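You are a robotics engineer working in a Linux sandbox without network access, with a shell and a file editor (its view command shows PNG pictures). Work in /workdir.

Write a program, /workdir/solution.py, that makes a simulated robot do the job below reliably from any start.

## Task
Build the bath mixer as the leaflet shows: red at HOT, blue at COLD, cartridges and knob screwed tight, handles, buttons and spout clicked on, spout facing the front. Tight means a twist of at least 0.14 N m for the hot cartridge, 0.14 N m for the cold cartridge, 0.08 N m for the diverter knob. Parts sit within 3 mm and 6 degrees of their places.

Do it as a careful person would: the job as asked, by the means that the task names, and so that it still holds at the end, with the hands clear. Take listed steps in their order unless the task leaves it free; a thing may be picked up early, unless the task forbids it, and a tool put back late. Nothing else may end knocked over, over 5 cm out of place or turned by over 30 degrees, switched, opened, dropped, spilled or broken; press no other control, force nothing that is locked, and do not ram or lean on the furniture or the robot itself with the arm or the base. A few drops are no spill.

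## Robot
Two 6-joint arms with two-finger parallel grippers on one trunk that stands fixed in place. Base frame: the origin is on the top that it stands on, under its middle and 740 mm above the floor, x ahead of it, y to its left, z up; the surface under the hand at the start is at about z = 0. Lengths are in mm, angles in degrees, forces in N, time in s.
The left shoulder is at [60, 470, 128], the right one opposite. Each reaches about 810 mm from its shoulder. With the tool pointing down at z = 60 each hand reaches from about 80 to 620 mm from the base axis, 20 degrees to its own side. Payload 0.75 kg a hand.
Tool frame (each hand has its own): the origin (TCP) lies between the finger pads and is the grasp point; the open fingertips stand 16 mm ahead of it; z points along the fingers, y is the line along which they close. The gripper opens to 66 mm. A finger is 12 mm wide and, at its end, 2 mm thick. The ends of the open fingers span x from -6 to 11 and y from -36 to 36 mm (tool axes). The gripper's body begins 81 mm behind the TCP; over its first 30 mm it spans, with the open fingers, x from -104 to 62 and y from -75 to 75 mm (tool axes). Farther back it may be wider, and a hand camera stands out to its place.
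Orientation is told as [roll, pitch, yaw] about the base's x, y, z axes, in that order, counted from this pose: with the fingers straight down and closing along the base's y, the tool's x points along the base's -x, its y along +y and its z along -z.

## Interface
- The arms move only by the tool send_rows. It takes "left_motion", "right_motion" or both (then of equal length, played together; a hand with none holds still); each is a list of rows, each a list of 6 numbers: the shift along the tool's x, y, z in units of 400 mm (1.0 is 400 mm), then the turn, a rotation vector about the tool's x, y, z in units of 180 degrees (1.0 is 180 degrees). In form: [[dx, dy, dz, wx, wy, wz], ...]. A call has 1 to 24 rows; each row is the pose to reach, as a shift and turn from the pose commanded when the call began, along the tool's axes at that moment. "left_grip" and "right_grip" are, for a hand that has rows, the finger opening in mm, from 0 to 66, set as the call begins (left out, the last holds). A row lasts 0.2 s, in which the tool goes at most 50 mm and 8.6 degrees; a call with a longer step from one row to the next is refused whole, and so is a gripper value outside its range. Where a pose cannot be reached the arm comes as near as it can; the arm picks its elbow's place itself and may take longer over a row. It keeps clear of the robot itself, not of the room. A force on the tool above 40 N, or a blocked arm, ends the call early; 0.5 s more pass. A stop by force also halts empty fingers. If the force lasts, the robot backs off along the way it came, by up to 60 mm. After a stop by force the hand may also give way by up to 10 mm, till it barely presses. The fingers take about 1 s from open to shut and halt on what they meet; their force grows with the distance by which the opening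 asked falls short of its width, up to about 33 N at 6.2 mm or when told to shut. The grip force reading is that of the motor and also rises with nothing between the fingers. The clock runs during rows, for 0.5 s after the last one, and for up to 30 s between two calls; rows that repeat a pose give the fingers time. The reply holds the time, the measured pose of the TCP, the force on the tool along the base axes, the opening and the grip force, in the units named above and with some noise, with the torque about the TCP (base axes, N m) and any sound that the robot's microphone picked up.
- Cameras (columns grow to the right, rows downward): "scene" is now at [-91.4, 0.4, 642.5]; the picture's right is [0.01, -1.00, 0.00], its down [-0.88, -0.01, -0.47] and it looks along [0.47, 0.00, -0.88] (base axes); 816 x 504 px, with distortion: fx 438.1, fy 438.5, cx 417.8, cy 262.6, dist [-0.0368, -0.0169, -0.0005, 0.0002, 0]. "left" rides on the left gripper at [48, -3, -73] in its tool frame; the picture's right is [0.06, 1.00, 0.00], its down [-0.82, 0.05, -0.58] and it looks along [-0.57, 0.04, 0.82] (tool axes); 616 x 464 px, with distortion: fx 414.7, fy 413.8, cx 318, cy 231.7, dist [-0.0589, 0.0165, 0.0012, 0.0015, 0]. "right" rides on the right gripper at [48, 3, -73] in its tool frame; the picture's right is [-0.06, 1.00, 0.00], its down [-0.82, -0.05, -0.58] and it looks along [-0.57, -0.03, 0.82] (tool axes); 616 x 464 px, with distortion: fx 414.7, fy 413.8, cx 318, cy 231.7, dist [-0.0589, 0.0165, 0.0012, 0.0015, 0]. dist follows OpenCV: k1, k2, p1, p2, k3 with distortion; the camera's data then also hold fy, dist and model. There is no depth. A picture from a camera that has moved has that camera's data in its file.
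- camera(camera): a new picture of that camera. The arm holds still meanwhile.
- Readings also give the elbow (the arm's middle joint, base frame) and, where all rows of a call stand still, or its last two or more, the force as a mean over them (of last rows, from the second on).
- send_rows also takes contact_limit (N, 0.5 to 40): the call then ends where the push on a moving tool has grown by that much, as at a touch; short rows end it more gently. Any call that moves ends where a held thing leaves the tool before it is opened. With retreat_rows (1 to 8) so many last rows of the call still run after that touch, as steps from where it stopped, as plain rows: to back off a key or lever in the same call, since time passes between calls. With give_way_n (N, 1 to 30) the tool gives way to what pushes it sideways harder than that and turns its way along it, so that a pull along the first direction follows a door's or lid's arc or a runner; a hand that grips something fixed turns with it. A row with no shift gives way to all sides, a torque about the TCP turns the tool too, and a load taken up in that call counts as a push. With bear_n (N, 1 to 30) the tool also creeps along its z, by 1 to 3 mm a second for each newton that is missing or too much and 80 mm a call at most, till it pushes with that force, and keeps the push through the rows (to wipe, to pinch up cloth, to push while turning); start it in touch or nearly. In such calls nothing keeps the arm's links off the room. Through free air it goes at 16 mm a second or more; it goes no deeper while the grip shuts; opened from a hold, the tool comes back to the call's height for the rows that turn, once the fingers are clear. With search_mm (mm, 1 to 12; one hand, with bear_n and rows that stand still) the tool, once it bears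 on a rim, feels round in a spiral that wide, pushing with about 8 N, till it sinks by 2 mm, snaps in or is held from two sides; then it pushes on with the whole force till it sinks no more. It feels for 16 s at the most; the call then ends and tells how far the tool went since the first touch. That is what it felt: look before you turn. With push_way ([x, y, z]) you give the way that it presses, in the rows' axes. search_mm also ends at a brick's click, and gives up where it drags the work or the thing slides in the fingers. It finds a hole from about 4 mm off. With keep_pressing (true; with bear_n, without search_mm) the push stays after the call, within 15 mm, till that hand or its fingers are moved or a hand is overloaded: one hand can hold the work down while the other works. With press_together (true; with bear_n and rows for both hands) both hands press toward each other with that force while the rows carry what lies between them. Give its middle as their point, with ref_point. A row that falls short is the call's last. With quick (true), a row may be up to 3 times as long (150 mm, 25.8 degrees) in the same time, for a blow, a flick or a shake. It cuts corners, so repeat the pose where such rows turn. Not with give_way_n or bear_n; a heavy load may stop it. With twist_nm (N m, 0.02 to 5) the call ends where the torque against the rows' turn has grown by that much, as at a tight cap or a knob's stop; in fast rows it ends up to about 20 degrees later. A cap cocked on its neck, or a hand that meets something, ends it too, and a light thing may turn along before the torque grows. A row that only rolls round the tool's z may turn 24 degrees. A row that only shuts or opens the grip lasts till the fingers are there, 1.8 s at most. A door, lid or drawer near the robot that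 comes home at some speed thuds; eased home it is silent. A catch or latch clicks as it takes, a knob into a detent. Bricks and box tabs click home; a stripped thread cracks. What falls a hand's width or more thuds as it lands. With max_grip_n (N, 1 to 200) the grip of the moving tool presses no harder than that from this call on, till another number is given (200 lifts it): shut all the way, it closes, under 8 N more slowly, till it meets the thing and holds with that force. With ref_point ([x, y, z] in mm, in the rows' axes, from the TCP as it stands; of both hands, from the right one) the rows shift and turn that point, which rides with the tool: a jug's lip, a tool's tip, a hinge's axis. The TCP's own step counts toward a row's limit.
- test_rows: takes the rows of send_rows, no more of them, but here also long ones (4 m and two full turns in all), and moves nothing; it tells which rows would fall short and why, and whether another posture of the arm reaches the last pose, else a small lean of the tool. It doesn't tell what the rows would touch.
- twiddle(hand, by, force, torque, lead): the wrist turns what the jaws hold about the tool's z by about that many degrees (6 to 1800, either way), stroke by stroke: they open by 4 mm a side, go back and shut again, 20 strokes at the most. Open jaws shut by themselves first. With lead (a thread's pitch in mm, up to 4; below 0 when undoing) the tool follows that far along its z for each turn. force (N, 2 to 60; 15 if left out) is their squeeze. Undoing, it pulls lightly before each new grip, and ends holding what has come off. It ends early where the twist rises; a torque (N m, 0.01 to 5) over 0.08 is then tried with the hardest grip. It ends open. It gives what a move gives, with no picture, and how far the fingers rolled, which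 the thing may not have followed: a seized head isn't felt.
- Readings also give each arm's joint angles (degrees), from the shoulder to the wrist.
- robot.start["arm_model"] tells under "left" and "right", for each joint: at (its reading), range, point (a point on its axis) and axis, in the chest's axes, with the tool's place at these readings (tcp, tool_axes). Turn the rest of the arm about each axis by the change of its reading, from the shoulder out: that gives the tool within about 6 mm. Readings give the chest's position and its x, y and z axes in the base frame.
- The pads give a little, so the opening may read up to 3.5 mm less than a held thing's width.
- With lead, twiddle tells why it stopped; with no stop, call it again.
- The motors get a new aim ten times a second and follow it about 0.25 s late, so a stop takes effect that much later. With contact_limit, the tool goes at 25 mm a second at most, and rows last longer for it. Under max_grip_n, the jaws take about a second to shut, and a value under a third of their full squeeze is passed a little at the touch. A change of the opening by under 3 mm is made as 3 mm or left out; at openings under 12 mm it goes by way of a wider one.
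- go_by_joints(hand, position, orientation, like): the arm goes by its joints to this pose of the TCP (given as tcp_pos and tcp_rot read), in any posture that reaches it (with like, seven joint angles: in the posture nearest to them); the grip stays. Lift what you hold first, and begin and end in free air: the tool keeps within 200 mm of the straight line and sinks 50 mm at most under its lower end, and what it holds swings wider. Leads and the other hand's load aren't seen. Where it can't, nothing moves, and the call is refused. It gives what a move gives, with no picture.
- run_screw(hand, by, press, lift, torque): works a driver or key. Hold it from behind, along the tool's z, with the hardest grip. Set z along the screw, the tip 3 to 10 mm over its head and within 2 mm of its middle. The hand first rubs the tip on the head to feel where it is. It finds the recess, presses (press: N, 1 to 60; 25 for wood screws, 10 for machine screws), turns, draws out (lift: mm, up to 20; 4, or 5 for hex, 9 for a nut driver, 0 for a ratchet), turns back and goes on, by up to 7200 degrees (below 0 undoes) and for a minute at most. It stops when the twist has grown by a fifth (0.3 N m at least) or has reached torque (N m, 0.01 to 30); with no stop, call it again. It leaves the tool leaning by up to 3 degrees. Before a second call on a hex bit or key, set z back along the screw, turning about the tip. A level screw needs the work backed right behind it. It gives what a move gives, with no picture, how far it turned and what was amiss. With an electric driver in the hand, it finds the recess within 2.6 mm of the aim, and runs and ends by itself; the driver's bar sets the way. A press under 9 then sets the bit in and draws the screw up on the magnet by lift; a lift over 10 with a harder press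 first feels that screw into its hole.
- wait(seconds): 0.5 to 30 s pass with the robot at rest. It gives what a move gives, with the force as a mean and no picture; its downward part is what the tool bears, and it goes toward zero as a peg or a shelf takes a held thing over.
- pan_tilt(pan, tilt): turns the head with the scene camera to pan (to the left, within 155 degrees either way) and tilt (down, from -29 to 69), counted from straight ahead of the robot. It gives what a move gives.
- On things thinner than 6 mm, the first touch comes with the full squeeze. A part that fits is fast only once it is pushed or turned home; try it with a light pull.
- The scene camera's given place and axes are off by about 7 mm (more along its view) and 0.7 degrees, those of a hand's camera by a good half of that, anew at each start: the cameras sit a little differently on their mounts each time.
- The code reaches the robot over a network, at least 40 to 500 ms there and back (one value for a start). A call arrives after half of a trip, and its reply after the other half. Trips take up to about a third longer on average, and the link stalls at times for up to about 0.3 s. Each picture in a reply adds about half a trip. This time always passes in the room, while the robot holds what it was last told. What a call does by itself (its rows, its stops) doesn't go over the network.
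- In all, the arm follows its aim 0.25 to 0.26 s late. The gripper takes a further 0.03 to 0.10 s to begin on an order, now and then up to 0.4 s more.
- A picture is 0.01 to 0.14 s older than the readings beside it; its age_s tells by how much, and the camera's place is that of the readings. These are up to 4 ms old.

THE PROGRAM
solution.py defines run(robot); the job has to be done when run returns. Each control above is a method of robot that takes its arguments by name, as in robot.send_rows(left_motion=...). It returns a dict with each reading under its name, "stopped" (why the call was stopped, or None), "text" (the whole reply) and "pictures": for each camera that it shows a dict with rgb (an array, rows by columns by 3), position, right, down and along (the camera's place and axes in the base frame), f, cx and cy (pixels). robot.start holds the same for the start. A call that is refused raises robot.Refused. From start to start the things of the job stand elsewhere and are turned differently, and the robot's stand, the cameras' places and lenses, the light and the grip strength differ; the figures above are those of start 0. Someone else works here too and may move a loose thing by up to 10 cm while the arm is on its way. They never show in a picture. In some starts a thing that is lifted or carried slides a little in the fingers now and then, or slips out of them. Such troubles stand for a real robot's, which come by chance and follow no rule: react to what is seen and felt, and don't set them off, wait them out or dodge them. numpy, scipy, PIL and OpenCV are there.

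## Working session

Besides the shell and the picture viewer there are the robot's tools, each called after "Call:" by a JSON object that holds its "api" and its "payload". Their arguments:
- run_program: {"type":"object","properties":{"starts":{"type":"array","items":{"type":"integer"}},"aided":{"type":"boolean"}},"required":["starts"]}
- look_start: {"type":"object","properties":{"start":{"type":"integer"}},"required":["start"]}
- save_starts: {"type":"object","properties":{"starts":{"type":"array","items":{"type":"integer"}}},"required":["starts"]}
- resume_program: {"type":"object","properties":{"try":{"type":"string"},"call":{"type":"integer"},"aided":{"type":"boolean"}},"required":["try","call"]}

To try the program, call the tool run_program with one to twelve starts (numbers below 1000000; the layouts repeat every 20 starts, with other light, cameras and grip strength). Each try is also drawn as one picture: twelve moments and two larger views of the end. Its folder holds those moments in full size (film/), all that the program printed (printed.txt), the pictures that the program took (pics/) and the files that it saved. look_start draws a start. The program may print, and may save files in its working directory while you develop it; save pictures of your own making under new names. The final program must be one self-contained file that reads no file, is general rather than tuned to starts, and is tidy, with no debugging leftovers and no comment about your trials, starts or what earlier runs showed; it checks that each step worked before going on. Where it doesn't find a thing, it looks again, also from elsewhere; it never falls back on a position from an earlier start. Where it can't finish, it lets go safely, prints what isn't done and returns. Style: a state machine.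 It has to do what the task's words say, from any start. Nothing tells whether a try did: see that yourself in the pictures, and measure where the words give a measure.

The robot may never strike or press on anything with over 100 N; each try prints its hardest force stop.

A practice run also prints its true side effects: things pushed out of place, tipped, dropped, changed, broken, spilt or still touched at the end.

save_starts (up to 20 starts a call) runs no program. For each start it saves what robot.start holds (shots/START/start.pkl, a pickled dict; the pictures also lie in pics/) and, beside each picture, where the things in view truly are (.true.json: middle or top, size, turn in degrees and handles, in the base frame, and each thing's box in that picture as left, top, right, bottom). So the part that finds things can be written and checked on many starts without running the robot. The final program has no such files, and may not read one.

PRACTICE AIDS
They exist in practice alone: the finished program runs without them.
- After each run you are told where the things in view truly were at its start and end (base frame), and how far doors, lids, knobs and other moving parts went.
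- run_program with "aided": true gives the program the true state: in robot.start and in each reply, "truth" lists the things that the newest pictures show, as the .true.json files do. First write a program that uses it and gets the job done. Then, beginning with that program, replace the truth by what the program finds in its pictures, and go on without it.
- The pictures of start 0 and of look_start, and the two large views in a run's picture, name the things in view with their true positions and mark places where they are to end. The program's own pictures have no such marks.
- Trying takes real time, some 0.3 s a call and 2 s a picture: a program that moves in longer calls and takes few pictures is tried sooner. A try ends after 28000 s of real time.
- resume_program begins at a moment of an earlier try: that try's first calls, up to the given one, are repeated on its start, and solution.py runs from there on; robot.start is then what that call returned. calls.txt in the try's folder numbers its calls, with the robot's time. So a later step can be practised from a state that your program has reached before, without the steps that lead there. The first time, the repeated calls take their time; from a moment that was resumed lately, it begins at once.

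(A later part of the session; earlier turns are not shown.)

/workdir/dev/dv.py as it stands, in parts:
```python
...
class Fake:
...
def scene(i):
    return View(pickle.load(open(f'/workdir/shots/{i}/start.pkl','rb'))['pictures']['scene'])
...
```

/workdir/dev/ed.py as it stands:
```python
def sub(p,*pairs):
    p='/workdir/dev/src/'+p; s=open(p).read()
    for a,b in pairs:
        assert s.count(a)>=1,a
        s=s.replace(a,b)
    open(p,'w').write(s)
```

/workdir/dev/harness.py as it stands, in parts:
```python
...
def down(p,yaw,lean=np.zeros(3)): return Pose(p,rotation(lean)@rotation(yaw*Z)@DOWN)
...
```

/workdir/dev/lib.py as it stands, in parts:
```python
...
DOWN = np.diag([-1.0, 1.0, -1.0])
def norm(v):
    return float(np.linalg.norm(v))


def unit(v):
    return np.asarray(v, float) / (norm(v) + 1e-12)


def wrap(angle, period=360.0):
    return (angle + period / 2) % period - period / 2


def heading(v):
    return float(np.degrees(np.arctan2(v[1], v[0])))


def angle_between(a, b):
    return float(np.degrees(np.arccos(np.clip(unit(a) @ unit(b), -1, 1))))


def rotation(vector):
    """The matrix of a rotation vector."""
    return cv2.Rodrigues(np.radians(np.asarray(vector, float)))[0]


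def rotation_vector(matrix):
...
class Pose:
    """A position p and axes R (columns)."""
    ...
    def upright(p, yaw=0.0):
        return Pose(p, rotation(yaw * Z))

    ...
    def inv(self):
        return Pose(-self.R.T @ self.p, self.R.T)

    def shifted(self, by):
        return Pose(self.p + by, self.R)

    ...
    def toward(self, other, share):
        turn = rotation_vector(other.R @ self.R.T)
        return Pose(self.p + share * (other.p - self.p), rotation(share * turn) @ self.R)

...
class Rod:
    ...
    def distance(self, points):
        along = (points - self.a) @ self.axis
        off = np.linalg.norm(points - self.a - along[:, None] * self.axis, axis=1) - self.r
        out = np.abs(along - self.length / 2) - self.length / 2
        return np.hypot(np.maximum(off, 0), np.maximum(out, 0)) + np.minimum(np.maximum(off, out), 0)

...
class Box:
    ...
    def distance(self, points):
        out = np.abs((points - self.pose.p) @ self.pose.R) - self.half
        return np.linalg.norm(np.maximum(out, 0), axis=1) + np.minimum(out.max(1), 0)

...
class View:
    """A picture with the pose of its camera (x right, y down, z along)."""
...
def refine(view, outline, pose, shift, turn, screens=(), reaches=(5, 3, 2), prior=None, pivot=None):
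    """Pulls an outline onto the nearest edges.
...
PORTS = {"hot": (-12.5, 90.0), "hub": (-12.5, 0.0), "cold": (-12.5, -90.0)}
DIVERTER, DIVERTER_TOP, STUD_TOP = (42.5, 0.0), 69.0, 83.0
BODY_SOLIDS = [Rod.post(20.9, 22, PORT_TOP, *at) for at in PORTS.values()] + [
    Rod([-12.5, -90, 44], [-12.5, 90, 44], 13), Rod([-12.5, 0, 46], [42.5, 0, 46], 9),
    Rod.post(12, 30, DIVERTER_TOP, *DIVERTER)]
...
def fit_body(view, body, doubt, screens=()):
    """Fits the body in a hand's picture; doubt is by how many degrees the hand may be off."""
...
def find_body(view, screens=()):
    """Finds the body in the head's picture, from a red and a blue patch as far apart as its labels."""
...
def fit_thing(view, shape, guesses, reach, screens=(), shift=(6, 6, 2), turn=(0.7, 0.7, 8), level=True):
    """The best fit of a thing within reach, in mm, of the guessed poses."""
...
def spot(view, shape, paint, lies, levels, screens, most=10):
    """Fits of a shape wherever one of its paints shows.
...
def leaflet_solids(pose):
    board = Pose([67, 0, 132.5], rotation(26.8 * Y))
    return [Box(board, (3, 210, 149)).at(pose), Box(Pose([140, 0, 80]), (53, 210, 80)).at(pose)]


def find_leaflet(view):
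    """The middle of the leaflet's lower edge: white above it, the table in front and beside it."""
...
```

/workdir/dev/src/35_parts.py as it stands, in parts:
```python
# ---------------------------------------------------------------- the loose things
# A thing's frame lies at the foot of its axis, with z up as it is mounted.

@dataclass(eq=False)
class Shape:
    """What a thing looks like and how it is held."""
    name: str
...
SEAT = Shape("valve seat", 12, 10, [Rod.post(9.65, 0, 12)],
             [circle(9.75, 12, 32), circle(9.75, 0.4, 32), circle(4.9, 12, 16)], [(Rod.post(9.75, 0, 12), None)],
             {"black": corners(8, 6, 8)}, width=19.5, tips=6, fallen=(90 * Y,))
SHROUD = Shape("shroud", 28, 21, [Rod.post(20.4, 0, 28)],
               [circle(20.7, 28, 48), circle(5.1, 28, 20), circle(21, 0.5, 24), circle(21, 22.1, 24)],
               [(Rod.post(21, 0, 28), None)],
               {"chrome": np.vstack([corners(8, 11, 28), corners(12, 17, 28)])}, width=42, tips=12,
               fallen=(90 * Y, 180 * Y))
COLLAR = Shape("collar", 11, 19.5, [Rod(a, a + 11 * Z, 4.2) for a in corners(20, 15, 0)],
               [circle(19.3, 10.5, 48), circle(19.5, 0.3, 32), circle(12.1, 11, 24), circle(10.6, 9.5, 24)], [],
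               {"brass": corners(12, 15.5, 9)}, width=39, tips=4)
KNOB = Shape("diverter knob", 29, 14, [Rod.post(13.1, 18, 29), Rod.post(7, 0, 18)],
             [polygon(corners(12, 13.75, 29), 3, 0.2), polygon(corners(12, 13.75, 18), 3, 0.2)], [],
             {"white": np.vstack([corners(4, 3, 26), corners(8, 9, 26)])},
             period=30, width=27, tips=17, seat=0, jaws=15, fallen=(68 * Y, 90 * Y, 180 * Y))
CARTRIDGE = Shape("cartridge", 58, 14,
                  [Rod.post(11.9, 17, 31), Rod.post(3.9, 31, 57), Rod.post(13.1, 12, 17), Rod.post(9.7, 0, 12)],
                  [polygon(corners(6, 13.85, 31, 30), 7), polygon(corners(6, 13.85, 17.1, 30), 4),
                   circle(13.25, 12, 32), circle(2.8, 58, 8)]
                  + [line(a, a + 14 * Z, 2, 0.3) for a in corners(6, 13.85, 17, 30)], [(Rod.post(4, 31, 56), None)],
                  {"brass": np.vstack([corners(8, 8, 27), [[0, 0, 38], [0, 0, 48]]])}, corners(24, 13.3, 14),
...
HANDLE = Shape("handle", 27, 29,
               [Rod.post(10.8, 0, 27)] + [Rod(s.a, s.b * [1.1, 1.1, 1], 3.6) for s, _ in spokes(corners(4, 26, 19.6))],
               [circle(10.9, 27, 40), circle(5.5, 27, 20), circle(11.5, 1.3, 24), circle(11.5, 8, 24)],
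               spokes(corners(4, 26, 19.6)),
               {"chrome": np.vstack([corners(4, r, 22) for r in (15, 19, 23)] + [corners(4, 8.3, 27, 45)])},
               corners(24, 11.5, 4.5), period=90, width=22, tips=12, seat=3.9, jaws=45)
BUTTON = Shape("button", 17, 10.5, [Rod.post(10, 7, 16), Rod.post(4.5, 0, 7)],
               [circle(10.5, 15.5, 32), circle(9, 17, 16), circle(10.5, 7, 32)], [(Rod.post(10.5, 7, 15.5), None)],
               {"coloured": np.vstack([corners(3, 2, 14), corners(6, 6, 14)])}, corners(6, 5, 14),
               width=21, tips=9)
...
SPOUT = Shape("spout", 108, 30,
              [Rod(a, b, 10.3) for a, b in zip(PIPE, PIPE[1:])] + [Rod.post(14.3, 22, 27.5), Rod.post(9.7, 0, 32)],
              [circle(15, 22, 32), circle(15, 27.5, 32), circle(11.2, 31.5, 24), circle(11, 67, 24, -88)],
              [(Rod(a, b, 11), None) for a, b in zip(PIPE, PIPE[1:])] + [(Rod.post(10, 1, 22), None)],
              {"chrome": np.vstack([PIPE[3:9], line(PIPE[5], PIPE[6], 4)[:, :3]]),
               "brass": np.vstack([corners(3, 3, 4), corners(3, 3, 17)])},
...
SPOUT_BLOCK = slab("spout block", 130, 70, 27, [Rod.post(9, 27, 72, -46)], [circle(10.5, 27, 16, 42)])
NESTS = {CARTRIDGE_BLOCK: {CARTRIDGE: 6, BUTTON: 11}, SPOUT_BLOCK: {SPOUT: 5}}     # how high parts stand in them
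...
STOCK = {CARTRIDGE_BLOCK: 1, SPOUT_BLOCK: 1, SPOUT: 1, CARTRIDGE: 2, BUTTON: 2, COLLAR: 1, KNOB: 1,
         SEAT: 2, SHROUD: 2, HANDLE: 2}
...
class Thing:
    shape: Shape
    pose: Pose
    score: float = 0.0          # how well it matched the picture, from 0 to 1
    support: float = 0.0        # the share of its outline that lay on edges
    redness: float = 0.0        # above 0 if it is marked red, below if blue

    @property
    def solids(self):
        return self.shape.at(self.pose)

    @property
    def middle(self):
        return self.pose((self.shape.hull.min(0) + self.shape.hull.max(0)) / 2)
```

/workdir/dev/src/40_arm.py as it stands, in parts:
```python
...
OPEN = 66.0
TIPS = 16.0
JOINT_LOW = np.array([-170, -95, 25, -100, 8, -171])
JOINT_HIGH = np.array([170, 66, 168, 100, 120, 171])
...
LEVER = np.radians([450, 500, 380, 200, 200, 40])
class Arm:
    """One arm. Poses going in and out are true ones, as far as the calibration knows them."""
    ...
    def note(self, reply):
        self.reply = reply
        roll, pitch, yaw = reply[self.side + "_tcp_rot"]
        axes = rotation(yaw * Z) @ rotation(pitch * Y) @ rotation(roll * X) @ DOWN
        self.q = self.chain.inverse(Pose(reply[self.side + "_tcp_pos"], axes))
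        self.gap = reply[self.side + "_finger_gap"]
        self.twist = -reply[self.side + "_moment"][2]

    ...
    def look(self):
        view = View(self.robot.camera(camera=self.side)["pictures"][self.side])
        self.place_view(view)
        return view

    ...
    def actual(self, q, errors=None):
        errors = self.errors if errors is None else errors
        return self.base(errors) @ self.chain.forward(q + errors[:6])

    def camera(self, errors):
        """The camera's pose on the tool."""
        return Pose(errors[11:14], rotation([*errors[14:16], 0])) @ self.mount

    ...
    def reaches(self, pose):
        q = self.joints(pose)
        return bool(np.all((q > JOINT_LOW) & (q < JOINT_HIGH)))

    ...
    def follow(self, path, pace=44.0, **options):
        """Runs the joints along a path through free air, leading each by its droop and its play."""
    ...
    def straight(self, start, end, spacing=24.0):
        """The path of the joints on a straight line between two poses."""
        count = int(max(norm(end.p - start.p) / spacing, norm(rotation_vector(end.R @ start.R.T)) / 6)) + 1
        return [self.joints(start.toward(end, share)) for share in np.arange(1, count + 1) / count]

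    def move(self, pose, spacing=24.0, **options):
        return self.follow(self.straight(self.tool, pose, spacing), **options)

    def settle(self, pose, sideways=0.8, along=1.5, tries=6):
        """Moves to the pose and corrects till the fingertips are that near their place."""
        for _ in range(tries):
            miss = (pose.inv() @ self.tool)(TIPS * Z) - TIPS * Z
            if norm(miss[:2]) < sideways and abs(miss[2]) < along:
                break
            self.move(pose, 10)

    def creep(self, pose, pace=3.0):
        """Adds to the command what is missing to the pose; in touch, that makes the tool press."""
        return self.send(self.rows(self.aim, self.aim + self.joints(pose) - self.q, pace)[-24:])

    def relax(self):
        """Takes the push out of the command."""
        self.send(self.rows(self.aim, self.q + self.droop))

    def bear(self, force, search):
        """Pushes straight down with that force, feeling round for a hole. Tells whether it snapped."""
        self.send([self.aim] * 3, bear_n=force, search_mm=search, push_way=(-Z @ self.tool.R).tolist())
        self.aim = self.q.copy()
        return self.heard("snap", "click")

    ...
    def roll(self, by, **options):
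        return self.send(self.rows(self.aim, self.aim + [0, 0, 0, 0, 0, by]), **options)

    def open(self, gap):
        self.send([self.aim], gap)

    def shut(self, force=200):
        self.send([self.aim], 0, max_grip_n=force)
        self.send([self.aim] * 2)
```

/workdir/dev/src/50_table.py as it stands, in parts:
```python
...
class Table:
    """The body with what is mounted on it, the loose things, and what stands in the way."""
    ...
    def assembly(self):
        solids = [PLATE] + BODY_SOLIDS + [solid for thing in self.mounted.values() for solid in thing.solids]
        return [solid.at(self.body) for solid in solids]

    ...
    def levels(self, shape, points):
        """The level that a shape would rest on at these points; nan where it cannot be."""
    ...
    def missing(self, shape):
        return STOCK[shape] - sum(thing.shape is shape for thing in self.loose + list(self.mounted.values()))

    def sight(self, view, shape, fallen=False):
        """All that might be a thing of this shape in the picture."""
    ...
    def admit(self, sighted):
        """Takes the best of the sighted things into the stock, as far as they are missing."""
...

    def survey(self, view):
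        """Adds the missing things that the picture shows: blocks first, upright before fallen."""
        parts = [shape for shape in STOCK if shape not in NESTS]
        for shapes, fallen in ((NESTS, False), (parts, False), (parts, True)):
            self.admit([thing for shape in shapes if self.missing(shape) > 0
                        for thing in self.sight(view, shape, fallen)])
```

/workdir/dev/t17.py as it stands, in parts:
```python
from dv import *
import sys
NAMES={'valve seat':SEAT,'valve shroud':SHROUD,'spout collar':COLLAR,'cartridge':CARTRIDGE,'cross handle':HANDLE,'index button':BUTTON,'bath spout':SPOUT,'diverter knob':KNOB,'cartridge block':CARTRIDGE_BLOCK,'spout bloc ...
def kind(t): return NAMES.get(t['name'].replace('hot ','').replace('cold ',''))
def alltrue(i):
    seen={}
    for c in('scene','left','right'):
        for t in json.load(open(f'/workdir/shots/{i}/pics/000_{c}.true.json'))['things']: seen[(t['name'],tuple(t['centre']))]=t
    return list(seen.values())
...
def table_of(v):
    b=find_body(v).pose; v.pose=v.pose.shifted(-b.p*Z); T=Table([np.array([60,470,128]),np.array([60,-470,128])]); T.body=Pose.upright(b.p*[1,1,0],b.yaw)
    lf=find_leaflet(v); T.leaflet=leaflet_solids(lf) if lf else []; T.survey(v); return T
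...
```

```bash
cd /workdir/dev; sed -i 's/self.twist = -reply/self.twist = reply/' src/40_arm.py
cat > src/55_steps.py <<'E'
# ---------------------------------------------------------------- the steps of the leaflet

RED, BLUE = 1, -1


@dataclass(eq=False)
class Step:
    """One part to mount. The heights are those of the part's foot."""
    name: str
    shape: Shape
    at: tuple               # its axis in the body's frame
    over: float             # the highest thing that it has to pass over
    entry: float            # here it meets its hole or its stem
    rest: float             # this far the hand lowers it without force
    home: float             # here it ends
    colour: int = 0
    twist: float = 0.0      # screwed this tight, in N m; about twice what is asked, as the reading is rough
    clicks: bool = False


def leaflet_steps():
    def pair(shape, *heights, marked=False, **fastening):
        return [Step(f"{port} {shape.name}", shape, PORTS[port], *heights, colour * marked, **fastening)
                for port, colour in (("hot", RED), ("cold", BLUE))]

    return (pair(SEAT, 78, 78, 73, 65)
            + pair(CARTRIDGE, 78, 78, 72, 66, marked=True, twist=0.28)
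            + pair(SHROUD, 124, 99, 79, 78)
            + [Step("diverter knob", KNOB, DIVERTER, 83, 83, 76.5, 69.5, twist=0.17)]
            + pair(HANDLE, 124, 124, 110, 108.3, marked=True, clicks=True)
            + pair(BUTTON, 135.5, 135.5, 130, 128.5, marked=True, clicks=True)
            + [Step("collar", COLLAR, PORTS["hub"], 78, 78, 78, 78),
               Step("spout", SPOUT, PORTS["hub"], 89, 89, 70, 67, clicks=True)])
E
cat > src/60_planning.py <<'E'
# ---------------------------------------------------------------- planning

PAD_MIDDLE = 12.0       # the jaws bear on a part this far ahead of the TCP
HOVER = 11.0            # the hand looks last from this far over where it will touch
RELAY_COST = 14.0       # setting a part down on the way is worth this much awkwardness


def grasp(shape, yaw, lean):
    """The tool's pose in a part's frame; it leans about the line along which the jaws close."""
    axes = rotation(yaw * Z) @ DOWN @ rotation(lean * Y)
    return Pose((shape.tips + TIPS - PAD_MIDDLE) * Z, axes) @ Pose([-shape.seat, 0, -PAD_MIDDLE])


def grasp_yaws(thing):
    shape = thing.shape
    if thing.pose.tilt > 20 and thing.pose.tilt < 160:
        level = heading(np.cross(Z, thing.pose.R.T @ Z)) - 90
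        return [level, level + 180]
    if shape is SPOUT:
        return [shape.jaws + offset for offset in (0, -9, 9)]
    return shape.jaws + np.arange(0, 360, shape.period or 15)


def opening(shape):
    return min(shape.width + 20, OPEN)


def backed_off(thing, tool):
    """The tool drawn back along its axis till the fingertips are clear of the thing."""
    local = tool.inv()(thing.pose(thing.shape.hull))
    between = local[np.abs(local[:, 0]) < 30]
    return tool @ Pose(-Z * (TIPS - between[:, 2].min() + HOVER))


def aloft(arm, pose, level, radius=1e3):
    """The pose raised to that level and drawn toward the shoulder till it is within reach and radius."""
    pose = pose.shifted(max(level - pose.p[2], 0) * Z)
    inward = (arm.chain.shoulder - pose.p) * [1, 1, 0]
    for drawn in np.arange(max(norm(inward) - radius, 0), max(norm(inward) - 200, 1), 8):
        if arm.reaches(pose.shifted(unit(inward) * drawn)):
            return pose.shifted(unit(inward) * drawn)
    return pose


def awkwardness(arm, poses, gap, solids):
    """How near the arm comes to its limits and to other things at these poses; inf if too near."""
    joints = np.array([arm.joints(pose) for pose in poses])
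    if not np.all((joints > JOINT_LOW) & (joints < JOINT_HIGH)):
        return np.inf
    room = np.min([arm.room(q, gap, solids) for q in joints[:2]], axis=0)
    if room.min() < 0.5:
        return np.inf
    crowding = np.maximum(12 - room[1:], 0)
    return (0.1 * (crowding ** 2).max() + np.abs(joints[0, 5]) / 70 + max(40 - joints[:, 2].min(), 0) / 3
            + max(joints[:, 4].max() - 110, 0) / 3)


@dataclass
class Plan:
    """How to move a thing: grip is the tool in its frame, target its pose when it is down."""
    arm: Arm
    thing: Thing
    grip: Pose
    target: Pose
    cost: float
    final: bool = True


class Planner:
    """Chooses the arm, the grip and the way for moving one thing."""

    def __init__(self, table, arms):
        self.table, self.arms = table, arms

    def lift(self, thing):
        """How far a thing has to go straight up before it is free."""
        return 12 + (thing.shape.tips if self.table.levels(thing.shape, thing.pose.p[None])[0] > 0 else 0)

    def pick_cost(self, arm, thing, grip):
        tool = thing.pose @ grip
        poses = [tool, backed_off(thing, tool), tool.shifted(self.lift(thing) * Z)]
        return awkwardness(arm, poses, opening(thing.shape), self.table.solids([thing]) + thing.solids)

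    def put_cost(self, arm, thing, grip, target, rise):
        tool, there = target @ grip, Thing(thing.shape, target)
        poses = [tool, backed_off(there, tool), tool.shifted(rise * Z)]
        return awkwardness(arm, poses, thing.shape.width + 14, self.table.solids([thing]))

    def best_pick(self, arm, thing, lean):
        grips = [grasp(thing.shape, yaw, lean) for yaw in grasp_yaws(thing)]
        return min(((self.pick_cost(arm, thing, grip), grip) for grip in grips), key=lambda pair: pair[0])

    def best_put(self, arm, thing, grip, step):
        """The best of the equal ways in which a part can go onto the body."""
        spacing = thing.shape.period if step.clicks and thing.shape.period else 20
        options = []
        for yaw in np.arange(0, 360, spacing):
            target = self.table.body @ Pose.upright([*step.at, step.rest], yaw)
            cost = self.put_cost(arm, thing, grip, target, step.over + HOVER - step.rest)
            if step.twist:
                cost += max(arm.joints(target @ grip)[5] + 20, 0) / 30
            options.append((cost, target))
        return min(options, key=lambda pair: pair[0])

    def mounting(self, step, thing):
        """The plan that brings a part onto the body or, failing that, to a better place on the table."""
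        shape, plans, finishers = thing.shape, [], []
        standing = Thing(shape, Pose.upright(thing.pose.p * [1, 1, 0]))
        for lean in (0, -4, 4, -8, 8, -12, 12):
            price = abs(lean) * (2.0 if step.twist or shape is HANDLE else 0.7)
            for arm in self.arms:
                if price >= min([plan.cost for plan in plans], default=np.inf):
                    continue
                pick, grip = self.best_pick(arm, thing, lean) if thing.pose.tilt < 10 else (np.inf, None)
                if pick == np.inf:
                    grip = grasp(shape, grasp_yaws(standing)[0], lean)
                put, target = self.best_put(arm, thing, grip, step)
                finishers.append((price + put, arm, lean))
                plans.append(Plan(arm, thing, grip, target, price + pick + put))
        direct = min(plans, key=lambda plan: plan.cost)
        cost, finisher, lean = min(finishers, key=lambda item: item[0])
        if direct.cost > cost + RELAY_COST * (1 + 2 * thing.moves):
            relay = self.relay(thing, self.table.body([*step.at, 0]), finisher, lean)
            if relay:
                return relay
        return direct if direct.cost < np.inf else None

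    def free_spots(self, thing, near):
        """Places on the table with room for a thing and a hand, those on its way first."""
        spots = np.mgrid[110:520:20, -400:401:20, 10:11].reshape(3, -1).T.astype(float)
        solids = self.table.solids([thing])[1:]
        room = np.min([solid.distance(spots) for solid in solids], axis=0) - thing.shape.radius
        spots, room = spots[room > 22] * [1, 1, 0], room[room > 22]
        way = np.linalg.norm(spots - thing.pose.p, axis=1) / 2 + np.linalg.norm(spots - near, axis=1)
        return spots[np.argsort(way + 4 * np.maximum(50 - room, 0))]

    def relay(self, thing, near, finisher, final_lean):
        """Stands a part on the table where the finishing arm can take it."""
        shape, spots = thing.shape, self.free_spots(thing, near)
        tilt = 0 if thing.pose.tilt < 20 else thing.pose.tilt
        leans = sorted(np.arange(-100, 101, 5), key=lambda lean: abs(abs(lean) - tilt / 2))[:15]
        handy = {}
        for lean in leans:
            plans = []
            for arm in self.arms:
                pick, grip = self.best_pick(arm, thing, lean)
                within = [k for k, spot in enumerate(spots) if pick < np.inf and all(
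                    norm((spot - a.chain.shoulder)[:2]) < 545 for a in (arm, finisher))]
                for rank, k in enumerate(within[:12]):
                    if k not in handy:
                        handy[k] = self.handiness(finisher, thing, spots[k], final_lean)
                    if handy[k] == np.inf:
                        continue
                    for yaw in np.arange(0, 360, 30):
                        target = Pose.upright(spots[k], yaw)
                        cost = pick + handy[k] + self.put_cost(arm, thing, grip, target, 20) + rank / 2
                        plans.append(Plan(arm, thing, grip, target, cost, final=False))
                    if min(plan.cost for plan in plans) < pick + 10:
                        break
            best = min(plans, key=lambda plan: plan.cost, default=None)
            if best and best.cost < np.inf:
                return best
        return None

    def handiness(self, arm, thing, spot, lean):
        """What it would cost an arm to pick the thing from that spot."""
        before, thing.pose = thing.pose, Pose.upright(spot)
        cost = self.best_pick(arm, thing, lean)[0]
        thing.pose = before
        return cost


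def route(arm, goal, solids, load=None):
    """Legs of joint paths to the goal: up, across and down, as low as is safe. None if there is no way."""
    start, ends = arm.tool, [arm.q, arm.joints(goal)]
    end_room = [arm.room(q, arm.gap, solids, load).min() for q in ends]
    best = np.inf, None
    for level, radius in [(level, 1e3) for level in (0, 100, 135, 170, 205, 240)] + [(240, 380), (280, 280)]:
        up, over = aloft(arm, start, level, radius), aloft(arm, goal, level, radius)
        first, last = arm.joints(up), arm.joints(over)
        count = int(np.max(np.abs(last - first) * np.maximum(LEVER, 2)) / 26) + 1
        legs = [arm.straight(start, up), list(np.linspace(first, last, count + 1)[1:]), arm.straight(over, goal)]
        path = [q for leg in legs for q in leg]
        if not np.all((np.array(path) > JOINT_LOW - 4) & (np.array(path) < JOINT_HIGH + 2)):
            continue
        shortfall = 0.0
        for q in path:
            room = arm.room(q, arm.gap, solids, load).min()
            wanted = min([26] + [ease + 0.3 * norm((q - end) * LEVER) for ease, end in zip(end_room, ends)])
            shortfall += max(wanted - room, 0) ** 2 if room > min(2, *end_room) - 1 else np.inf
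        if shortfall + level / 10 < best[0]:
            moving = [norm(up.p - start.p) > 3, True, norm(over.p - goal.p) > 3]
            best = shortfall + level / 10, [leg for leg, moves in zip(legs, moving) if moves]
        if shortfall < 4:
            break
    return best[1]
E
cat > src/70_job.py <<'E'
# ---------------------------------------------------------------- the job

class State(Enum):
    SURVEY = auto()         # find the body and the loose things with the head camera
    CALIBRATE = auto()      # learn each arm's errors from pictures of the body
    CHOOSE = auto()         # take the next step of the leaflet and a part for it
    SEARCH = auto()         # look round for a part that is not where it was
    APPROACH = auto()       # go over the part and find it with the hand camera
    GRASP = auto()
    CARRY = auto()
    SET_DOWN = auto()       # stand it on the table for the other arm or another grip
    INSERT = auto()
    SCREW = auto()
    PRESS = auto()
    CHECK = auto()          # let go and see that the part is home
    FINISH = auto()
    END = auto()


class Trouble(Exception):
    """Something did not work; the state tells where to go on."""

    def __init__(self, what, state=State.CHOOSE):
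        super().__init__(what)
        self.state = state


HEAD_VIEWS = ((0, 58), (25, 55), (-25, 55), (0, 45), (55, 62), (-55, 62), (0, 69))
MOST_TROUBLES = 8           # in one step
SCREW_GRIP = 15             # N; the jaws slip on a part before its thread can come to harm
PITCH = 2.0


class Job:
    def __init__(self, robot):
        self.robot = robot
        self.arms = [Arm(robot, "left"), Arm(robot, "right")]
        self.table = Table([arm.chain.shoulder for arm in self.arms])
        self.planner = Planner(self.table, self.arms)
        self.steps = leaflet_steps()
        self.step = self.thing = self.plan = None
        self.held = None            # the pose of the thing in the hand, in the tool's frame
        self.parked = set()
        self.troubles = 0

    def run(self, state=State.SURVEY):
        while state is not State.END:
            #D state = dev_state(self, state)
            try:
                state = getattr(self, state.name.lower())()
            except (Trouble, self.robot.Refused) as trouble:
                self.troubles += 1
                print(f"{self.step.name if self.step else 'start'}: {trouble}")
                if state is State.FINISH:
                    break
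                state = getattr(trouble, "state", State.CHOOSE)
                if self.troubles > MOST_TROUBLES:
                    state = State.FINISH
        undone = [step.name for step in self.steps if step not in self.table.mounted]
        print("Not done: " + ", ".join(undone) if undone else "The mixer is built.")

    @property
    def arm(self):
        return self.plan.arm

    # ---- getting about

    def travel(self, arm, goal):
        """Takes an arm to a pose, after the other one has made way."""
        for other in self.arms:
            if other is not arm and other not in self.parked:
                self.park(other)
        self.parked.discard(arm)
        self.go(arm, goal)

    def go(self, arm, goal):
        carrying = self.held is not None and arm is self.arm
        load = self.held(self.thing.shape.hull) if carrying else None
        solids = self.table.solids([self.thing] if carrying else [])
        legs = route(arm, goal, solids + [s for other in self.arms if other is not arm for s in other.solids()], load)
        if legs is None:
            raise Trouble("no free way for the arm", State.SEARCH)
        for leg in legs:
            if not arm.follow(leg, 32 if carrying else 44):
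                raise Trouble(f"the arm was {arm.reply['stopped']}", State.SEARCH)

    def park(self, arm):
        if arm not in self.parked:
            side = np.sign(arm.chain.shoulder[1])
            self.go(arm, Pose(arm.chain.shoulder + [110, 190 * side, 110], rotation(60 * side * Z) @ DOWN))
            self.parked.add(arm)

    # ---- looking

    def head_views(self):
        """Pictures of the head camera from one direction after another, levelled by the body in them."""
        for arm in self.arms:
            self.park(arm)
        for pan, tilt in HEAD_VIEWS:
            self.robot.pan_tilt(pan=pan, tilt=tilt)
            view = View(self.robot.camera(camera="scene")["pictures"]["scene"])
            view.screens = [solid for arm in self.arms for solid in arm.solids()]
            fit = find_body(view, self.table.assembly_outline)
            #D dev('head', fit.pose.p, fit.pose.yaw, fit.support, fit.count)
            if fit.support > 0.4:
                view.pose = view.pose.shifted(-fit.pose.p * Z)
                yield view, Pose.upright(fit.pose.p * [1, 1, 0], fit.pose.yaw)

    def sight_body(self, view, screens=()):
        """The body as a hand's picture shows it, level, and true at the place of this step."""
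        body, outline = self.table.body, self.table.assembly_outline
        for doubt in (1, 3):
            fit = fit_body(view, outline, body, doubt, screens)
            fit = refine(view, outline, fit.pose, 3 * doubt, 0.3 * doubt, screens, (2,), body)
            at = np.array([*self.step.at, self.step.entry])
            #D dev('body', fit.pose(at) - body(at), wrap(fit.pose.yaw - body.yaw), fit.support, fit.count)
            if fit.support > 0.45 and fit.count > 50:
                return Pose.upright(fit.pose(at), fit.pose.yaw) @ Pose(-at)
        raise Trouble("the body is not where it was", State.SEARCH)

    def sight_held(self):
        """Measures how the thing lies in the hand. Gives the picture."""
        arm, shape = self.arm, self.thing.shape
        if arm.gap < shape.width - 7:
            self.lose("the part slipped out of the hand")
        view = arm.look()
        pose, view.pose = view.pose, arm.camera(arm.errors)
        guesses = [self.held.shifted(Z * slide) for slide in (-3, 0, 3)]
        seen = fit_thing(view, shape, guesses, 7, shift=(3, 1, 4), turn=(1, 3, 3), level=False)
        view.pose = pose
        #D dev('held', seen.pose.p - self.held.p, rotation_vector(seen.pose.R @ self.held.R.T), seen.support, seen.score, seen.redness, arm.gap)
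        if seen.support > 0.4:
            self.held = seen.pose
        return view

    def lose(self, what):
        self.held = None
        self.table.loose.remove(self.thing)
        raise Trouble(what, State.SEARCH)

    # ---- the states

    def survey(self):
        for view, body in self.head_views():
            moved = norm(body.p - self.table.body.p) > 4 or abs(wrap(body.yaw - self.table.body.yaw)) > 2
            if moved:
                self.table.body = body
            leaflet = find_leaflet(view)
            self.table.leaflet = leaflet_solids(leaflet) if leaflet else []
            self.table.loose = []
            self.table.survey(view)
            #D dev_table(self)
            return State.CALIBRATE if moved else State.CHOOSE
        raise Trouble("the mixer body is not in sight", State.SURVEY)

    def calibrate(self):
        body = self.table.body
        for arm in self.arms:
            arm.sightings = []
            out = (body.p - arm.chain.shoulder) * [1, 1, 0]
            radius = min(norm(out) - 70, 460)
            for back, height, turn, doubt in ((0, 200, 0, 5), (120, 170, 15, 2)):
                place = arm.chain.shoulder * [1, 1, 0] + unit(out) * (radius - back) + height * Z
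                self.travel(arm, Pose(place, rotation((heading(out) + turn) * Z) @ DOWN))
                fit = fit_body(arm.look(), self.table.assembly_outline, body, doubt)
                #D dev('calibrate', fit.pose.p - body.p, fit.support, fit.count)
                if fit.support < 0.45:
                    raise Trouble("the hand camera does not find the body", State.SURVEY)
                arm.calibrate(fit, body)
        return State.SURVEY

    def choose(self):
        step = next((step for step in self.steps if step not in self.table.mounted), None)
        if step is None:
            return State.FINISH
        if step is not self.step:
            self.step, self.troubles = step, 0
        things = [thing for thing in self.table.loose
                  if thing.shape is step.shape and thing.colour in (0, step.colour)]
        if not things:
            raise Trouble("the part is not in sight", State.SEARCH)
        side = self.table.body.R[:, 1] * np.sign(step.at[1])
        self.thing = max(things, key=lambda thing: (thing.colour != 0, thing.moves, thing.redness * step.colour,
                                                    thing.pose.p @ side))
        self.make_plan()
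        return State.APPROACH

    def make_plan(self):
        plan = self.planner.mounting(self.step, self.thing)
        if plan is None:
            raise Trouble("no hand can take the part", State.SEARCH)
        self.plan = plan
        #D dev('plan', self.step.name, plan.arm.side, plan.final, plan.cost, self.thing.pose.p, plan.target.p, plan.arm.joints(self.thing.pose @ plan.grip), plan.arm.joints(plan.target @ plan.grip), angle_between(plan.grip.R[:, 2], -Z))

    def search(self):
        known, self.table.loose = self.table.loose, []
        for view, body in self.head_views():
            if norm(body.p - self.table.body.p) > 8 and not self.table.loose:
                self.table.body = body
            self.table.survey(view)
            if self.table.missing(self.step.shape) == 0:
                break
        self.table.recall(known)
        #D dev_table(self)
        return State.CHOOSE

    def approach(self):
        arm, thing = self.arm, self.thing
        hover = backed_off(thing, thing.pose @ self.plan.grip)
        self.travel(arm, aloft(arm, hover, hover.p[2] + 45))
        arm.open(opening(thing.shape))
        view = arm.look()
        if not self.table.update(view, thing, 22):
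            self.table.loose.remove(thing)
            self.table.survey(view, [thing.shape])
            found = self.table.missing(thing.shape) == 0
            raise Trouble("the part is not where it was", State.CHOOSE if found else State.SEARCH)
        if thing.colour == -self.step.colour != 0:
            return State.CHOOSE
        self.make_plan()
        return State.GRASP if self.arm is arm else State.APPROACH

    def grasp(self):
        arm, thing, grip = self.arm, self.thing, self.plan.grip
        self.travel(arm, backed_off(thing, thing.pose @ grip))
        if not self.table.update(arm.look(), thing, 6):
            raise Trouble("the part is not under the hand", State.APPROACH)
        if thing.colour == -self.step.colour != 0:
            return State.CHOOSE
        tool = thing.pose @ grip
        arm.settle(backed_off(thing, tool), 2, 6, 2)
        arm.move(tool @ Pose(-4 * Z), 12)
        arm.settle(tool)
        #D dev('at grasp', (tool.inv() @ arm.tool).p)
        arm.shut()
        if not -6 < arm.gap - thing.shape.width < 5:
            gap = arm.gap
            self.let_go(thing)
            raise Trouble(f"the jaws closed to {gap:.0f} mm", State.APPROACH)
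        self.held = arm.tool.inv() @ thing.pose
        self.held.p[1] = (grip.inv()).p[1]
        arm.move(arm.tool.shifted(self.planner.lift(thing) * Z), 12)
        return State.CARRY

    def carry(self):
        arm, plan = self.arm, self.plan
        self.sight_held()
        height = (self.step.over - plan.target.p[2] if plan.final else 8) + HOVER
        self.travel(arm, aloft(arm, plan.target.shifted(height * Z) @ self.held.inv(), 0))
        return State.INSERT if plan.final else State.SET_DOWN

    def set_down(self):
        arm, thing = self.arm, self.thing
        self.sight_held()
        self.lower(self.plan.target @ self.held.inv(), 0, -2)
        thing.pose = arm.tool @ self.held
        thing.pose = Pose(thing.pose.p * [1, 1, 0] + self.plan.target.p * Z, self.plan.target.R)
        thing.moves += 1
        self.let_go(thing)
        return State.CHOOSE

    def insert(self):
        arm, step = self.arm, self.step
        yaw = self.plan.target.yaw - self.table.body.yaw
        for _ in range(3):
            view = self.sight_held()
            body = self.sight_body(view, step.shape.at(arm.tool @ self.held))
            self.plan.target = body @ Pose.upright([*step.at, step.rest], yaw)
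            tool = self.plan.target @ self.held.inv()
            above = tool.shifted((step.over + HOVER - step.rest) * Z)
            if norm((above.p - arm.tool.p)[:2]) < 4 and norm(rotation_vector(above.R @ arm.tool.R.T)) < 3:
                break
            arm.settle(above, 1.5, 4, 2)
        depth = step.entry - step.rest
        first = max(depth - 7, 0)
        if self.lower(tool, depth, first - 1) > first + 2.5:
            #D dev('seek')
            arm.bear(10, 4)
            #D dev_reply(arm)
        left = self.lower(tool, None, -1)
        if left > 3 and not (step.clicks and left < depth - 5):
            arm.relax()
            arm.move(above, 10)
            raise Trouble(f"the part stopped {left:.0f} mm short", State.INSERT)
        return State.SCREW if step.twist else State.PRESS if step.clicks else State.CHECK

    def lower(self, tool, touch, end):
        """Lowers the tool along the vertical through that pose, to the height end over it.

        It lines up over the height touch first. Gives the height at which it stays.
        """
        arm = self.arm

        def height():
            return arm.tool.p[2] - tool.p[2]

        if touch is not None:
            arm.move(tool.shifted((touch + 6) * Z), 8)
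            for _ in range(4):
                if norm((arm.tool.p - tool.p)[:2]) < 0.5 or height() < touch + 1:
                    break
                arm.creep(arm.tool.toward(tool.shifted((height() - 1) * Z), 0.8))
            #D dev('lined up', arm.tool.p - tool.p - touch * Z)
        for most in (30, 4):
            if height() > end + 2:
                arm.creep(tool.shifted(max(end, height() - most) * Z))
                #D dev('lowered', arm.tool.p - tool.p, arm.reply[arm.side + '_wrist_force'])
        return height()

    def screw(self):
        arm, step, shape = self.arm, self.step, self.step.shape
        arm.shut(SCREW_GRIP)
        grip, turned = self.plan.grip, 0.0
        lean = self.plan.target @ grip
        while turned < 2000:
            start = arm.q[5]
            free = arm.roll(140 - arm.aim[5], twist_nm=0.12)
            turned += arm.q[5] - start
            #D dev('stroke', turned, arm.twist, arm.tool.p - lean.p, arm.gap, arm.reply['stopped'])
            if not free and self.tighten():
                break
            sunk = min(turned / 360 * PITCH, step.rest - step.home)
            back = shape.period * ((arm.q[5] + 165) // shape.period)
            self.regrip(lean.shifted(-(sunk + 0.5) * Z), arm.q[5] - back)
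        else:
            self.let_go(Thing(shape, self.plan.target))
            raise Trouble("the thread does not take", State.SEARCH)
        self.plan.target = Pose(self.plan.target.p, (arm.tool @ self.held).R)
        return State.CHECK

    def regrip(self, tool, roll):
        """Opens, rolls back to that angle about the axis of the tool at this pose, and grips again."""
        arm = self.arm
        arm.open(self.step.shape.width + 13)
        arm.roll(roll - arm.q[5])
        axis = tool(PAD_MIDDLE * Z)
        tool = arm.actual(np.r_[arm.joints(tool)[:5], roll])
        arm.settle(tool.shifted(axis - tool(PAD_MIDDLE * Z)), 1.2, 2.2, 3)
        arm.shut(SCREW_GRIP)

    def tighten(self):
        """Turns on in small steps. Tells whether the twist has grown to what is wanted."""
        arm = self.arm
        while arm.twist < self.step.twist:
            if arm.aim[5] > 168:
                return False
            arm.roll(3)
            #D dev('tighten', arm.q[5], arm.twist, arm.gap)
        return True

    def press(self):
        arm = self.arm
        for force in (22, 32):
            snapped = arm.bear(force, 1)
            #D dev_reply(arm)
            if snapped:
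                return State.CHECK
        raise Trouble("no click", State.CHECK)

    def let_go(self, thing):
        arm = self.arm
        arm.relax()
        arm.open(thing.shape.width + 14)
        self.held = None
        arm.move(backed_off(thing, arm.tool), 12)

    def check(self):
        arm, step, thing = self.arm, self.step, self.thing
        thing.pose = self.plan.target
        self.let_go(thing)
        view = arm.look()
        body = self.sight_body(view, thing.solids)
        home = Pose.upright(body([*step.at, step.home]), thing.pose.yaw)
        screens = [solid.at(body) for solid in BODY_SOLIDS] if step.shape is not SEAT else []
        seen = fit_thing(view, step.shape, [home.shifted(up * Z) for up in (0, 3, 6)], 3, screens, (1, 1, 4))
        #D dev('check', seen.pose.p - home.p, wrap(seen.pose.yaw - body.yaw, step.shape.period or 1), seen.support, seen.score, seen.redness)
        self.table.loose.remove(thing)
        self.table.mounted[step] = Thing(step.shape, Pose.upright([*step.at, step.home], seen.pose.yaw - body.yaw))
        print(f"{step.name}: mounted")
        return State.CHOOSE

    def finish(self):
        for arm in self.arms:
            self.park(arm)
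        return State.END


def run(robot):
    Job(robot).run()
E
python3 - <<'E'
from ed import sub
sub('35_parts.py',('''    redness: float = 0.0        # above 0 if it is marked red, below if blue
''','''    redness: float = 0.0        # above 0 if it looks marked red, below if blue
    colour: int = 0             # RED or BLUE once a hand camera has seen the mark
    moves: int = 0              # how often it has been set down on the way
'''),('''# A thing's frame lies at the foot of its axis, with z up as it is mounted.
''','''# A thing's frame lies at the foot of its axis, with z up as it is mounted.

RED, BLUE = 1, -1

'''))
sub('55_steps.py',('''RED, BLUE = 1, -1


''',''))
s=open('src/50_table.py').read(); a=s.index('    def survey(')
s=s[:a]+'''    def survey(self, view, shapes=tuple(STOCK)):
        """Adds the missing things that the picture shows: blocks first, upright before fallen."""
        parts = [shape for shape in shapes if shape not in NESTS]
        for kinds, fallen in ((NESTS, False), (parts, False), (parts, True)):
            self.admit([thing for shape in kinds if self.missing(shape) > 0
                        for thing in self.sight(view, shape, fallen)])

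    def recall(self, known):
        """Gives the things what was known of them before, and keeps those that are out of sight."""
        for old in known:
            same = [thing for thing in self.loose if thing.shape is old.shape and norm(thing.middle - old.middle) < 20]
            for thing in same:
                thing.colour, thing.moves = old.colour, old.moves
            if not same and self.missing(old.shape) > 0:
                self.loose.append(old)

    def update(self, view, thing, reach):
        """Finds a thing within reach of its place in a hand's picture. Tells whether it is there."""
        shape, pose = thing.shape, thing.pose
        span = 4 if reach < 10 else 10 if shape.period in (0, 90, 360) else shape.period / 2
        turns = np.linspace(-span, span, 2 * int(span / 6) + 1) if shape.period or pose.tilt > 20 else [0]
        guesses = [pose.turned(rotation(turn * Z), thing.middle) for turn in (turns if len(turns) > 1 else [0])]
        guesses = [guess.shifted(up * Z) for guess in guesses for up in (-3, 0, 3)]
        screens = [solid for other in self.loose if other is not thing for solid in other.solids] + self.assembly()
        seen = fit_thing(view, shape, guesses, reach, screens, (6, 6, 3))
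        #D dev('seen', seen.pose.p - pose.p, wrap(seen.pose.yaw - pose.yaw), seen.support, seen.score, seen.redness)
        if seen.support < 0.45 or seen.score < 0.2:
            return False
        thing.pose = Pose.upright(seen.pose.p, seen.pose.yaw) if pose.tilt < 10 else seen.pose
        if abs(seen.redness) > 0.08:
            thing.colour = RED if seen.redness > 0 else BLUE
        return True
'''
open('src/50_table.py','w').write(s)
E
cat > devhooks.py <<'E'
import pickle as _pk, os as _os, json as _json, sys as _sys
_DEV={'robot':None,'file':None}
def _fmt(v):
    if isinstance(v,(float,np.floating)): return '%.2f'%v if abs(v)<3 else '%.1f'%v
    if isinstance(v,(np.ndarray,list)): return '['+' '.join('%.1f'%x for x in np.ravel(v))+']'
    return str(v)
def dev(*a):
    r=_DEV['robot']
    if _DEV['file'] is None: _DEV['file']=open('dev.txt','w') if r is not None else _sys.stdout
    print(getattr(r,'n',0),*[_fmt(v) for v in a],file=_DEV['file'],flush=True)
def dev_reply(arm):
    r=arm.reply; dev('reply t',r['time_s'],r[arm.side+'_wrist_force'],arm.gap,' | '.join(l[:110] for l in r['text'].split('\n') if not l.startswith(('left_','right_','time_s','chest','head')) and 'allow a turn' not in l))
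def dev_table(job):
    dev('table',job.table.body.p,' '.join('%s%d(%.0f,%.0f%s)'%(t.shape.name.split()[-1][:3],100*t.score,*t.pose.p[:2],',T%.0f'%t.pose.tilt if t.pose.tilt>10 else '') for t in job.table.loose),'MISSING',*[s.name for s in STOCK if job.table.missing(s)])
class _P(_pk.Pickler):
    def persistent_id(s,o):
        if o is _DEV['robot']: return 'robot'
        if isinstance(o,Shape): return o.name
        if isinstance(o,Step): return 'step '+o.name
def dev_state(job,state):
    r=_DEV['robot']
    if r is None: return state
    dev('--',state.name,job.step.name if job.step else '','t',max(a.reply['time_s'] for a in job.arms))
    _os.makedirs('ck',exist_ok=True); _P(open('ck/%d_%s.ck'%(r.n,state.name),'wb')).dump((job.__dict__,state.name))
    return state
def dev_load(path,robot):
    steps=leaflet_steps()
    class U(_pk.Unpickler):
        def persistent_load(s,k):
            if k=='robot': return robot
            if k.startswith('step '): return [t for t in steps if t.name==k[5:]][0]
            return [h for h in STOCK if h.name==k][0]
    d,state=U(open(path,'rb')).load(); job=Job.__new__(Job); job.__dict__.update(d); return job,State[state]
def dev_run(robot,resume=None,until=None):
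    from base import Log
    robot=_DEV['robot']=Log(robot)
    if resume:
        job,state=dev_load(resume,robot); robot.n=int(_os.path.basename(resume).split('_')[0])
    else: job,state=Job(robot),State.SURVEY
    if until: job.steps=job.steps[:until]
    import builtins
    globals()['print']=lambda *a,**k:(builtins.print(*a,**k),None if k else dev('PRINT',*a))
    job.run(state)
E
cat > build.py <<'E'
"""build.py            -> lib.py
build.py final      -> self-contained solution.py
build.py dev [checkpoint|-] [until] -> solution.py stub running lib with dev hooks
build.py eN.py      -> stub + experiment"""
import glob,sys,os,re
d=os.path.dirname(os.path.abspath(__file__))
src='\n\n'.join(open(f).read() for f in sorted(glob.glob(d+'/src/*.py')))
open(d+'/lib.py','w').write(src.replace('#D ','')+'\n\n'+open(d+'/devhooks.py').read())
head="import sys\nsys.path.insert(0,'/workdir/dev')\nfrom lib import *\n"
a=sys.argv[1:]+[None]*3
if a[0]=='final': open(d+'/../solution.py','w').write(re.sub(r'^ *#D .*\n','',src,flags=re.M))
elif a[0]=='dev':
    ck=None
    if a[1] and a[1]!='-': r,n=a[1].split(':'); ck=sorted(glob.glob(f'/workdir/runs/{r}*/ck/{n}*.ck'),key=os.path.getmtime)[0]; print(ck)
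    open(d+'/../solution.py','w').write(head+f"def run(robot): dev_run(robot,{ck!r},{a[2]})\n")
elif a[0]: open(d+'/../solution.py','w').write(head+open(d+'/'+a[0]).read())
E
python3 build.py
sed -i 's/b=find_body(v).pose/b=find_body(v,body_outline).pose/' t17.py
cat > t20.py <<'E'
from t17 import *
import lib
def true_table(i):
    st=pickle.load(open(f'/workdir/shots/{i}/start.pkl','rb')); arms=[Arm(Fake(st),h) for h in('left','right')]
    v=scene(i); T0=table_of(v); T=Table([a.chain.shoulder for a in arms]); T.leaflet=T0.leaflet
    T.body=Pose([round((T0.body.p[0]-20)/50)*50+20,round(T0.body.p[1]/50)*50,0])
    for t in alltrue(i):
        sh=kind(t)
        if sh is None: continue
        p=Pose.upright([*t['centre'][:2],t['foot_top_z'][0]],t['yaw'])
        if sh in (SPOUT,SPOUT_BLOCK): p=Pose.upright(p.p,t['yaw']+90)
        if sh is SPOUT:
            p=p@Pose([42,0,0])
            if t['tilt']>20: p=[x for x in T0.loose if x.shape is SPOUT][0].pose
        if sh is CARTRIDGE: p=p@Pose.upright([0,0,0],30)
        T.loose.append(Thing(sh,p,colour=1 if 'hot' in t['name'] else -1 if 'cold' in t['name'] else 0))
    for sh in NESTS:
        if T.missing(sh): T.loose+=[x for x in T0.loose if x.shape is sh]
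    return arms,T
if __name__=='__main__':
  for i in map(int,sys.argv[1:]):
    arms,T=true_table(i); P=Planner(T,arms); out=[]; t0=time.time()
    for step in leaflet_steps():
        C=[t for t in T.loose if t.shape is step.shape and t.colour in(0,step.colour)]
        if not C: out.append('??'); continue
        th=max(C,key=lambda t:t.pose.p[1]*np.sign(step.at[1])); o=step.name.split()[-1][:3]+':'
        for k in range(4):
            pl=P.mounting(step,th)
            if pl is None: o+='NONE'; break
            ln=angle_between(pl.grip.R[:,2],-Z); o+=f"{pl.arm.side[0].upper()}{pl.cost:.0f}"+(f"^{ln:.0f}" if ln>1 else '')
            if pl.final: break
            th.pose=pl.target; th.moves+=1; o+='>'
        T.loose.remove(th); T.mounted[step]=Thing(step.shape,Pose.upright([*step.at,step.home])); out.append(o)
    print(i,T.body.p[:2],' '.join(out),'%.0fs'%(time.time()-t0),flush=True)
E
python3 t19.py | grep MISS; python3 t20.py 0 1 13
```

```text
13 L blo70/99! blo37/4 spo50/1 car60/4 car56/5 but80/2 but76/3 col91/4 kno91/5 sea82/3 sea76/1 shr85/1 shr79/4 han76/3 han58/1 MISS [] 5s
12 L blo72/2 blo75/1 spo55/7 car62/3 car59/3 but87/2 but82/2 col96/1 kno95/1 sea72/0 sea63/3 shr76/2 shr65/4 han67/3 han66/4 MISS [] 4s
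5 L blo72/1 blo80/0 spo46/3 car64/0 car60/1 but90/0 but76/0 col90/1 kno95/2 sea84/1 sea62/2 shr87/0 shr72/0 han67/0 han54/2 MISS [] 23s
11 L blo74/1 blo62/3 spo62/6 car74/2 car72/3 but77/2 but73/2 col93/1 kno96/3 sea92/1 sea77/4 shr75/0 shr54/3 han80/3 han45/4 MISS [] 4s
0 [ 320. -100.] sea:L13 sea:L2>R13 car:L1 car:L1>R1 shr:R0 shr:R0 kno:R2 han:L7 han:L10>R5 but:L13 but:L9>R2 col:R4 spo:R4 13s
1 [370. -50.] sea:L12 sea:L2>R13 car:L1 car:L1>R1 shr:L0 shr:R3^4 kno:R8 han:L5 han:L10>R5 but:L10 but:L9>R2 col:R3 spo:R4^45>R4 12s
13 [320. -50.] sea:L13 sea:L2>R13 car:L1 car:L2>R1 shr:L0 shr:R0 kno:R2 han:L5 han:R8 but:L10 but:L8>R2 col:R3 spo:R4 12s
```

```bash
cd /workdir/dev; python3 build.py dev; (python3 t20.py $(seq 2 12) $(seq 14 19) > plan.txt 2>&1 &)
```

```text
(no output)
```

Call:
{"api": "run_program", "payload": {"starts": [13]}}

```text
start 13: the program ran to its end; ended at 928 s after 487 calls; force stops 0; side effects: none; picture: runs/020_start13/film.png
truly, at the start (base frame, mm): valve seat middle [227.0, 246.0, 6.0], turned -45.0 degrees; valve shroud middle [444.0, 236.0, 14.0], turned 11.0 degrees; valve seat middle [425.0, 92.0, 6.0], turned -111.0 degrees; valve shroud middle [167.0, -115.0, 14.0], turned -171.0 degrees; spout collar middle [164.0, -334.0, 6.0], turned 10.0 degrees; hot cartridge middle [350.0, 308.0, 35.0], turned -91.0 degrees; hot cross handle middle [159.0, 299.0, 14.0], turned 4.0 degrees; hot index button middle [347.0, 203.0, 20.0], turned -91.0 degrees; cold cartridge middle [348.0, 253.0, 35.0], turned -91.0 degrees; cold cross handle middle [185.0, 96.0, 14.0], turned -105.0 degrees; cold index button middle [346.0, 158.0, 20.0], turned -91.0 degrees; bath spout middle [352.0, -318.0, 62.0], turned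 -98.0 degrees; diverter knob middle [236.0, -279.0, 15.0], turned -111.0 degrees; bath mixer body middle [320.0, -50.0, 42.0], turned -90.0 degrees; mixer leaflet middle [560.0, -154.0, 133.0], turned -86.0 degrees; spout block middle [354.0, -319.0, 36.0], turned -98.0 degrees
truly, at the end (base frame, mm): valve shroud middle [309.0, 40.0, 92.0], turned -9.0 degrees; valve shroud middle [308.0, -141.0, 92.0], turned 169.0 degrees; spout collar middle [164.0, -334.0, 6.0], turned 10.0 degrees; hot cartridge middle [308.0, 40.0, 95.0], turned -120.0 degrees; hot cross handle middle [159.0, 299.0, 14.0], turned 4.0 degrees; hot index button middle [346.0, 204.0, 20.0], turned -91.0 degrees; cold cartridge middle [308.0, -140.0, 95.0], turned -140.0 degrees; cold cross handle middle [185.0, 96.0, 14.0], turned -105.0 degrees; cold index button middle [345.0, 159.0, 20.0], turned -91.0 degrees; bath spout middle [352.0, -318.0, 62.0], turned -98.0 degrees; diverter knob middle [363.0, -51.0, 85.0], turned -159.0 degrees
hot valve seat: mounted
cold valve seat: mounted
hot cartridge: mounted
cold cartridge: mounted
hot shroud: the part stopped 5 mm short
hot shroud: mounted
cold shroud: mounted
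diverter knob: the thread does not take
diverter knob: the part is not where it was
diverter knob: the part is not where it was
diverter knob: the part is not where it was
diverter knob: the part is not where it was
diverter knob: the part is not where it was
diverter knob: the part is not where it was
diverter knob: the part is not where it was
diverter knob: the part is not where it was
Not done: diverter knob, hot handle, cold handle, hot button, cold button, collar, spout
```

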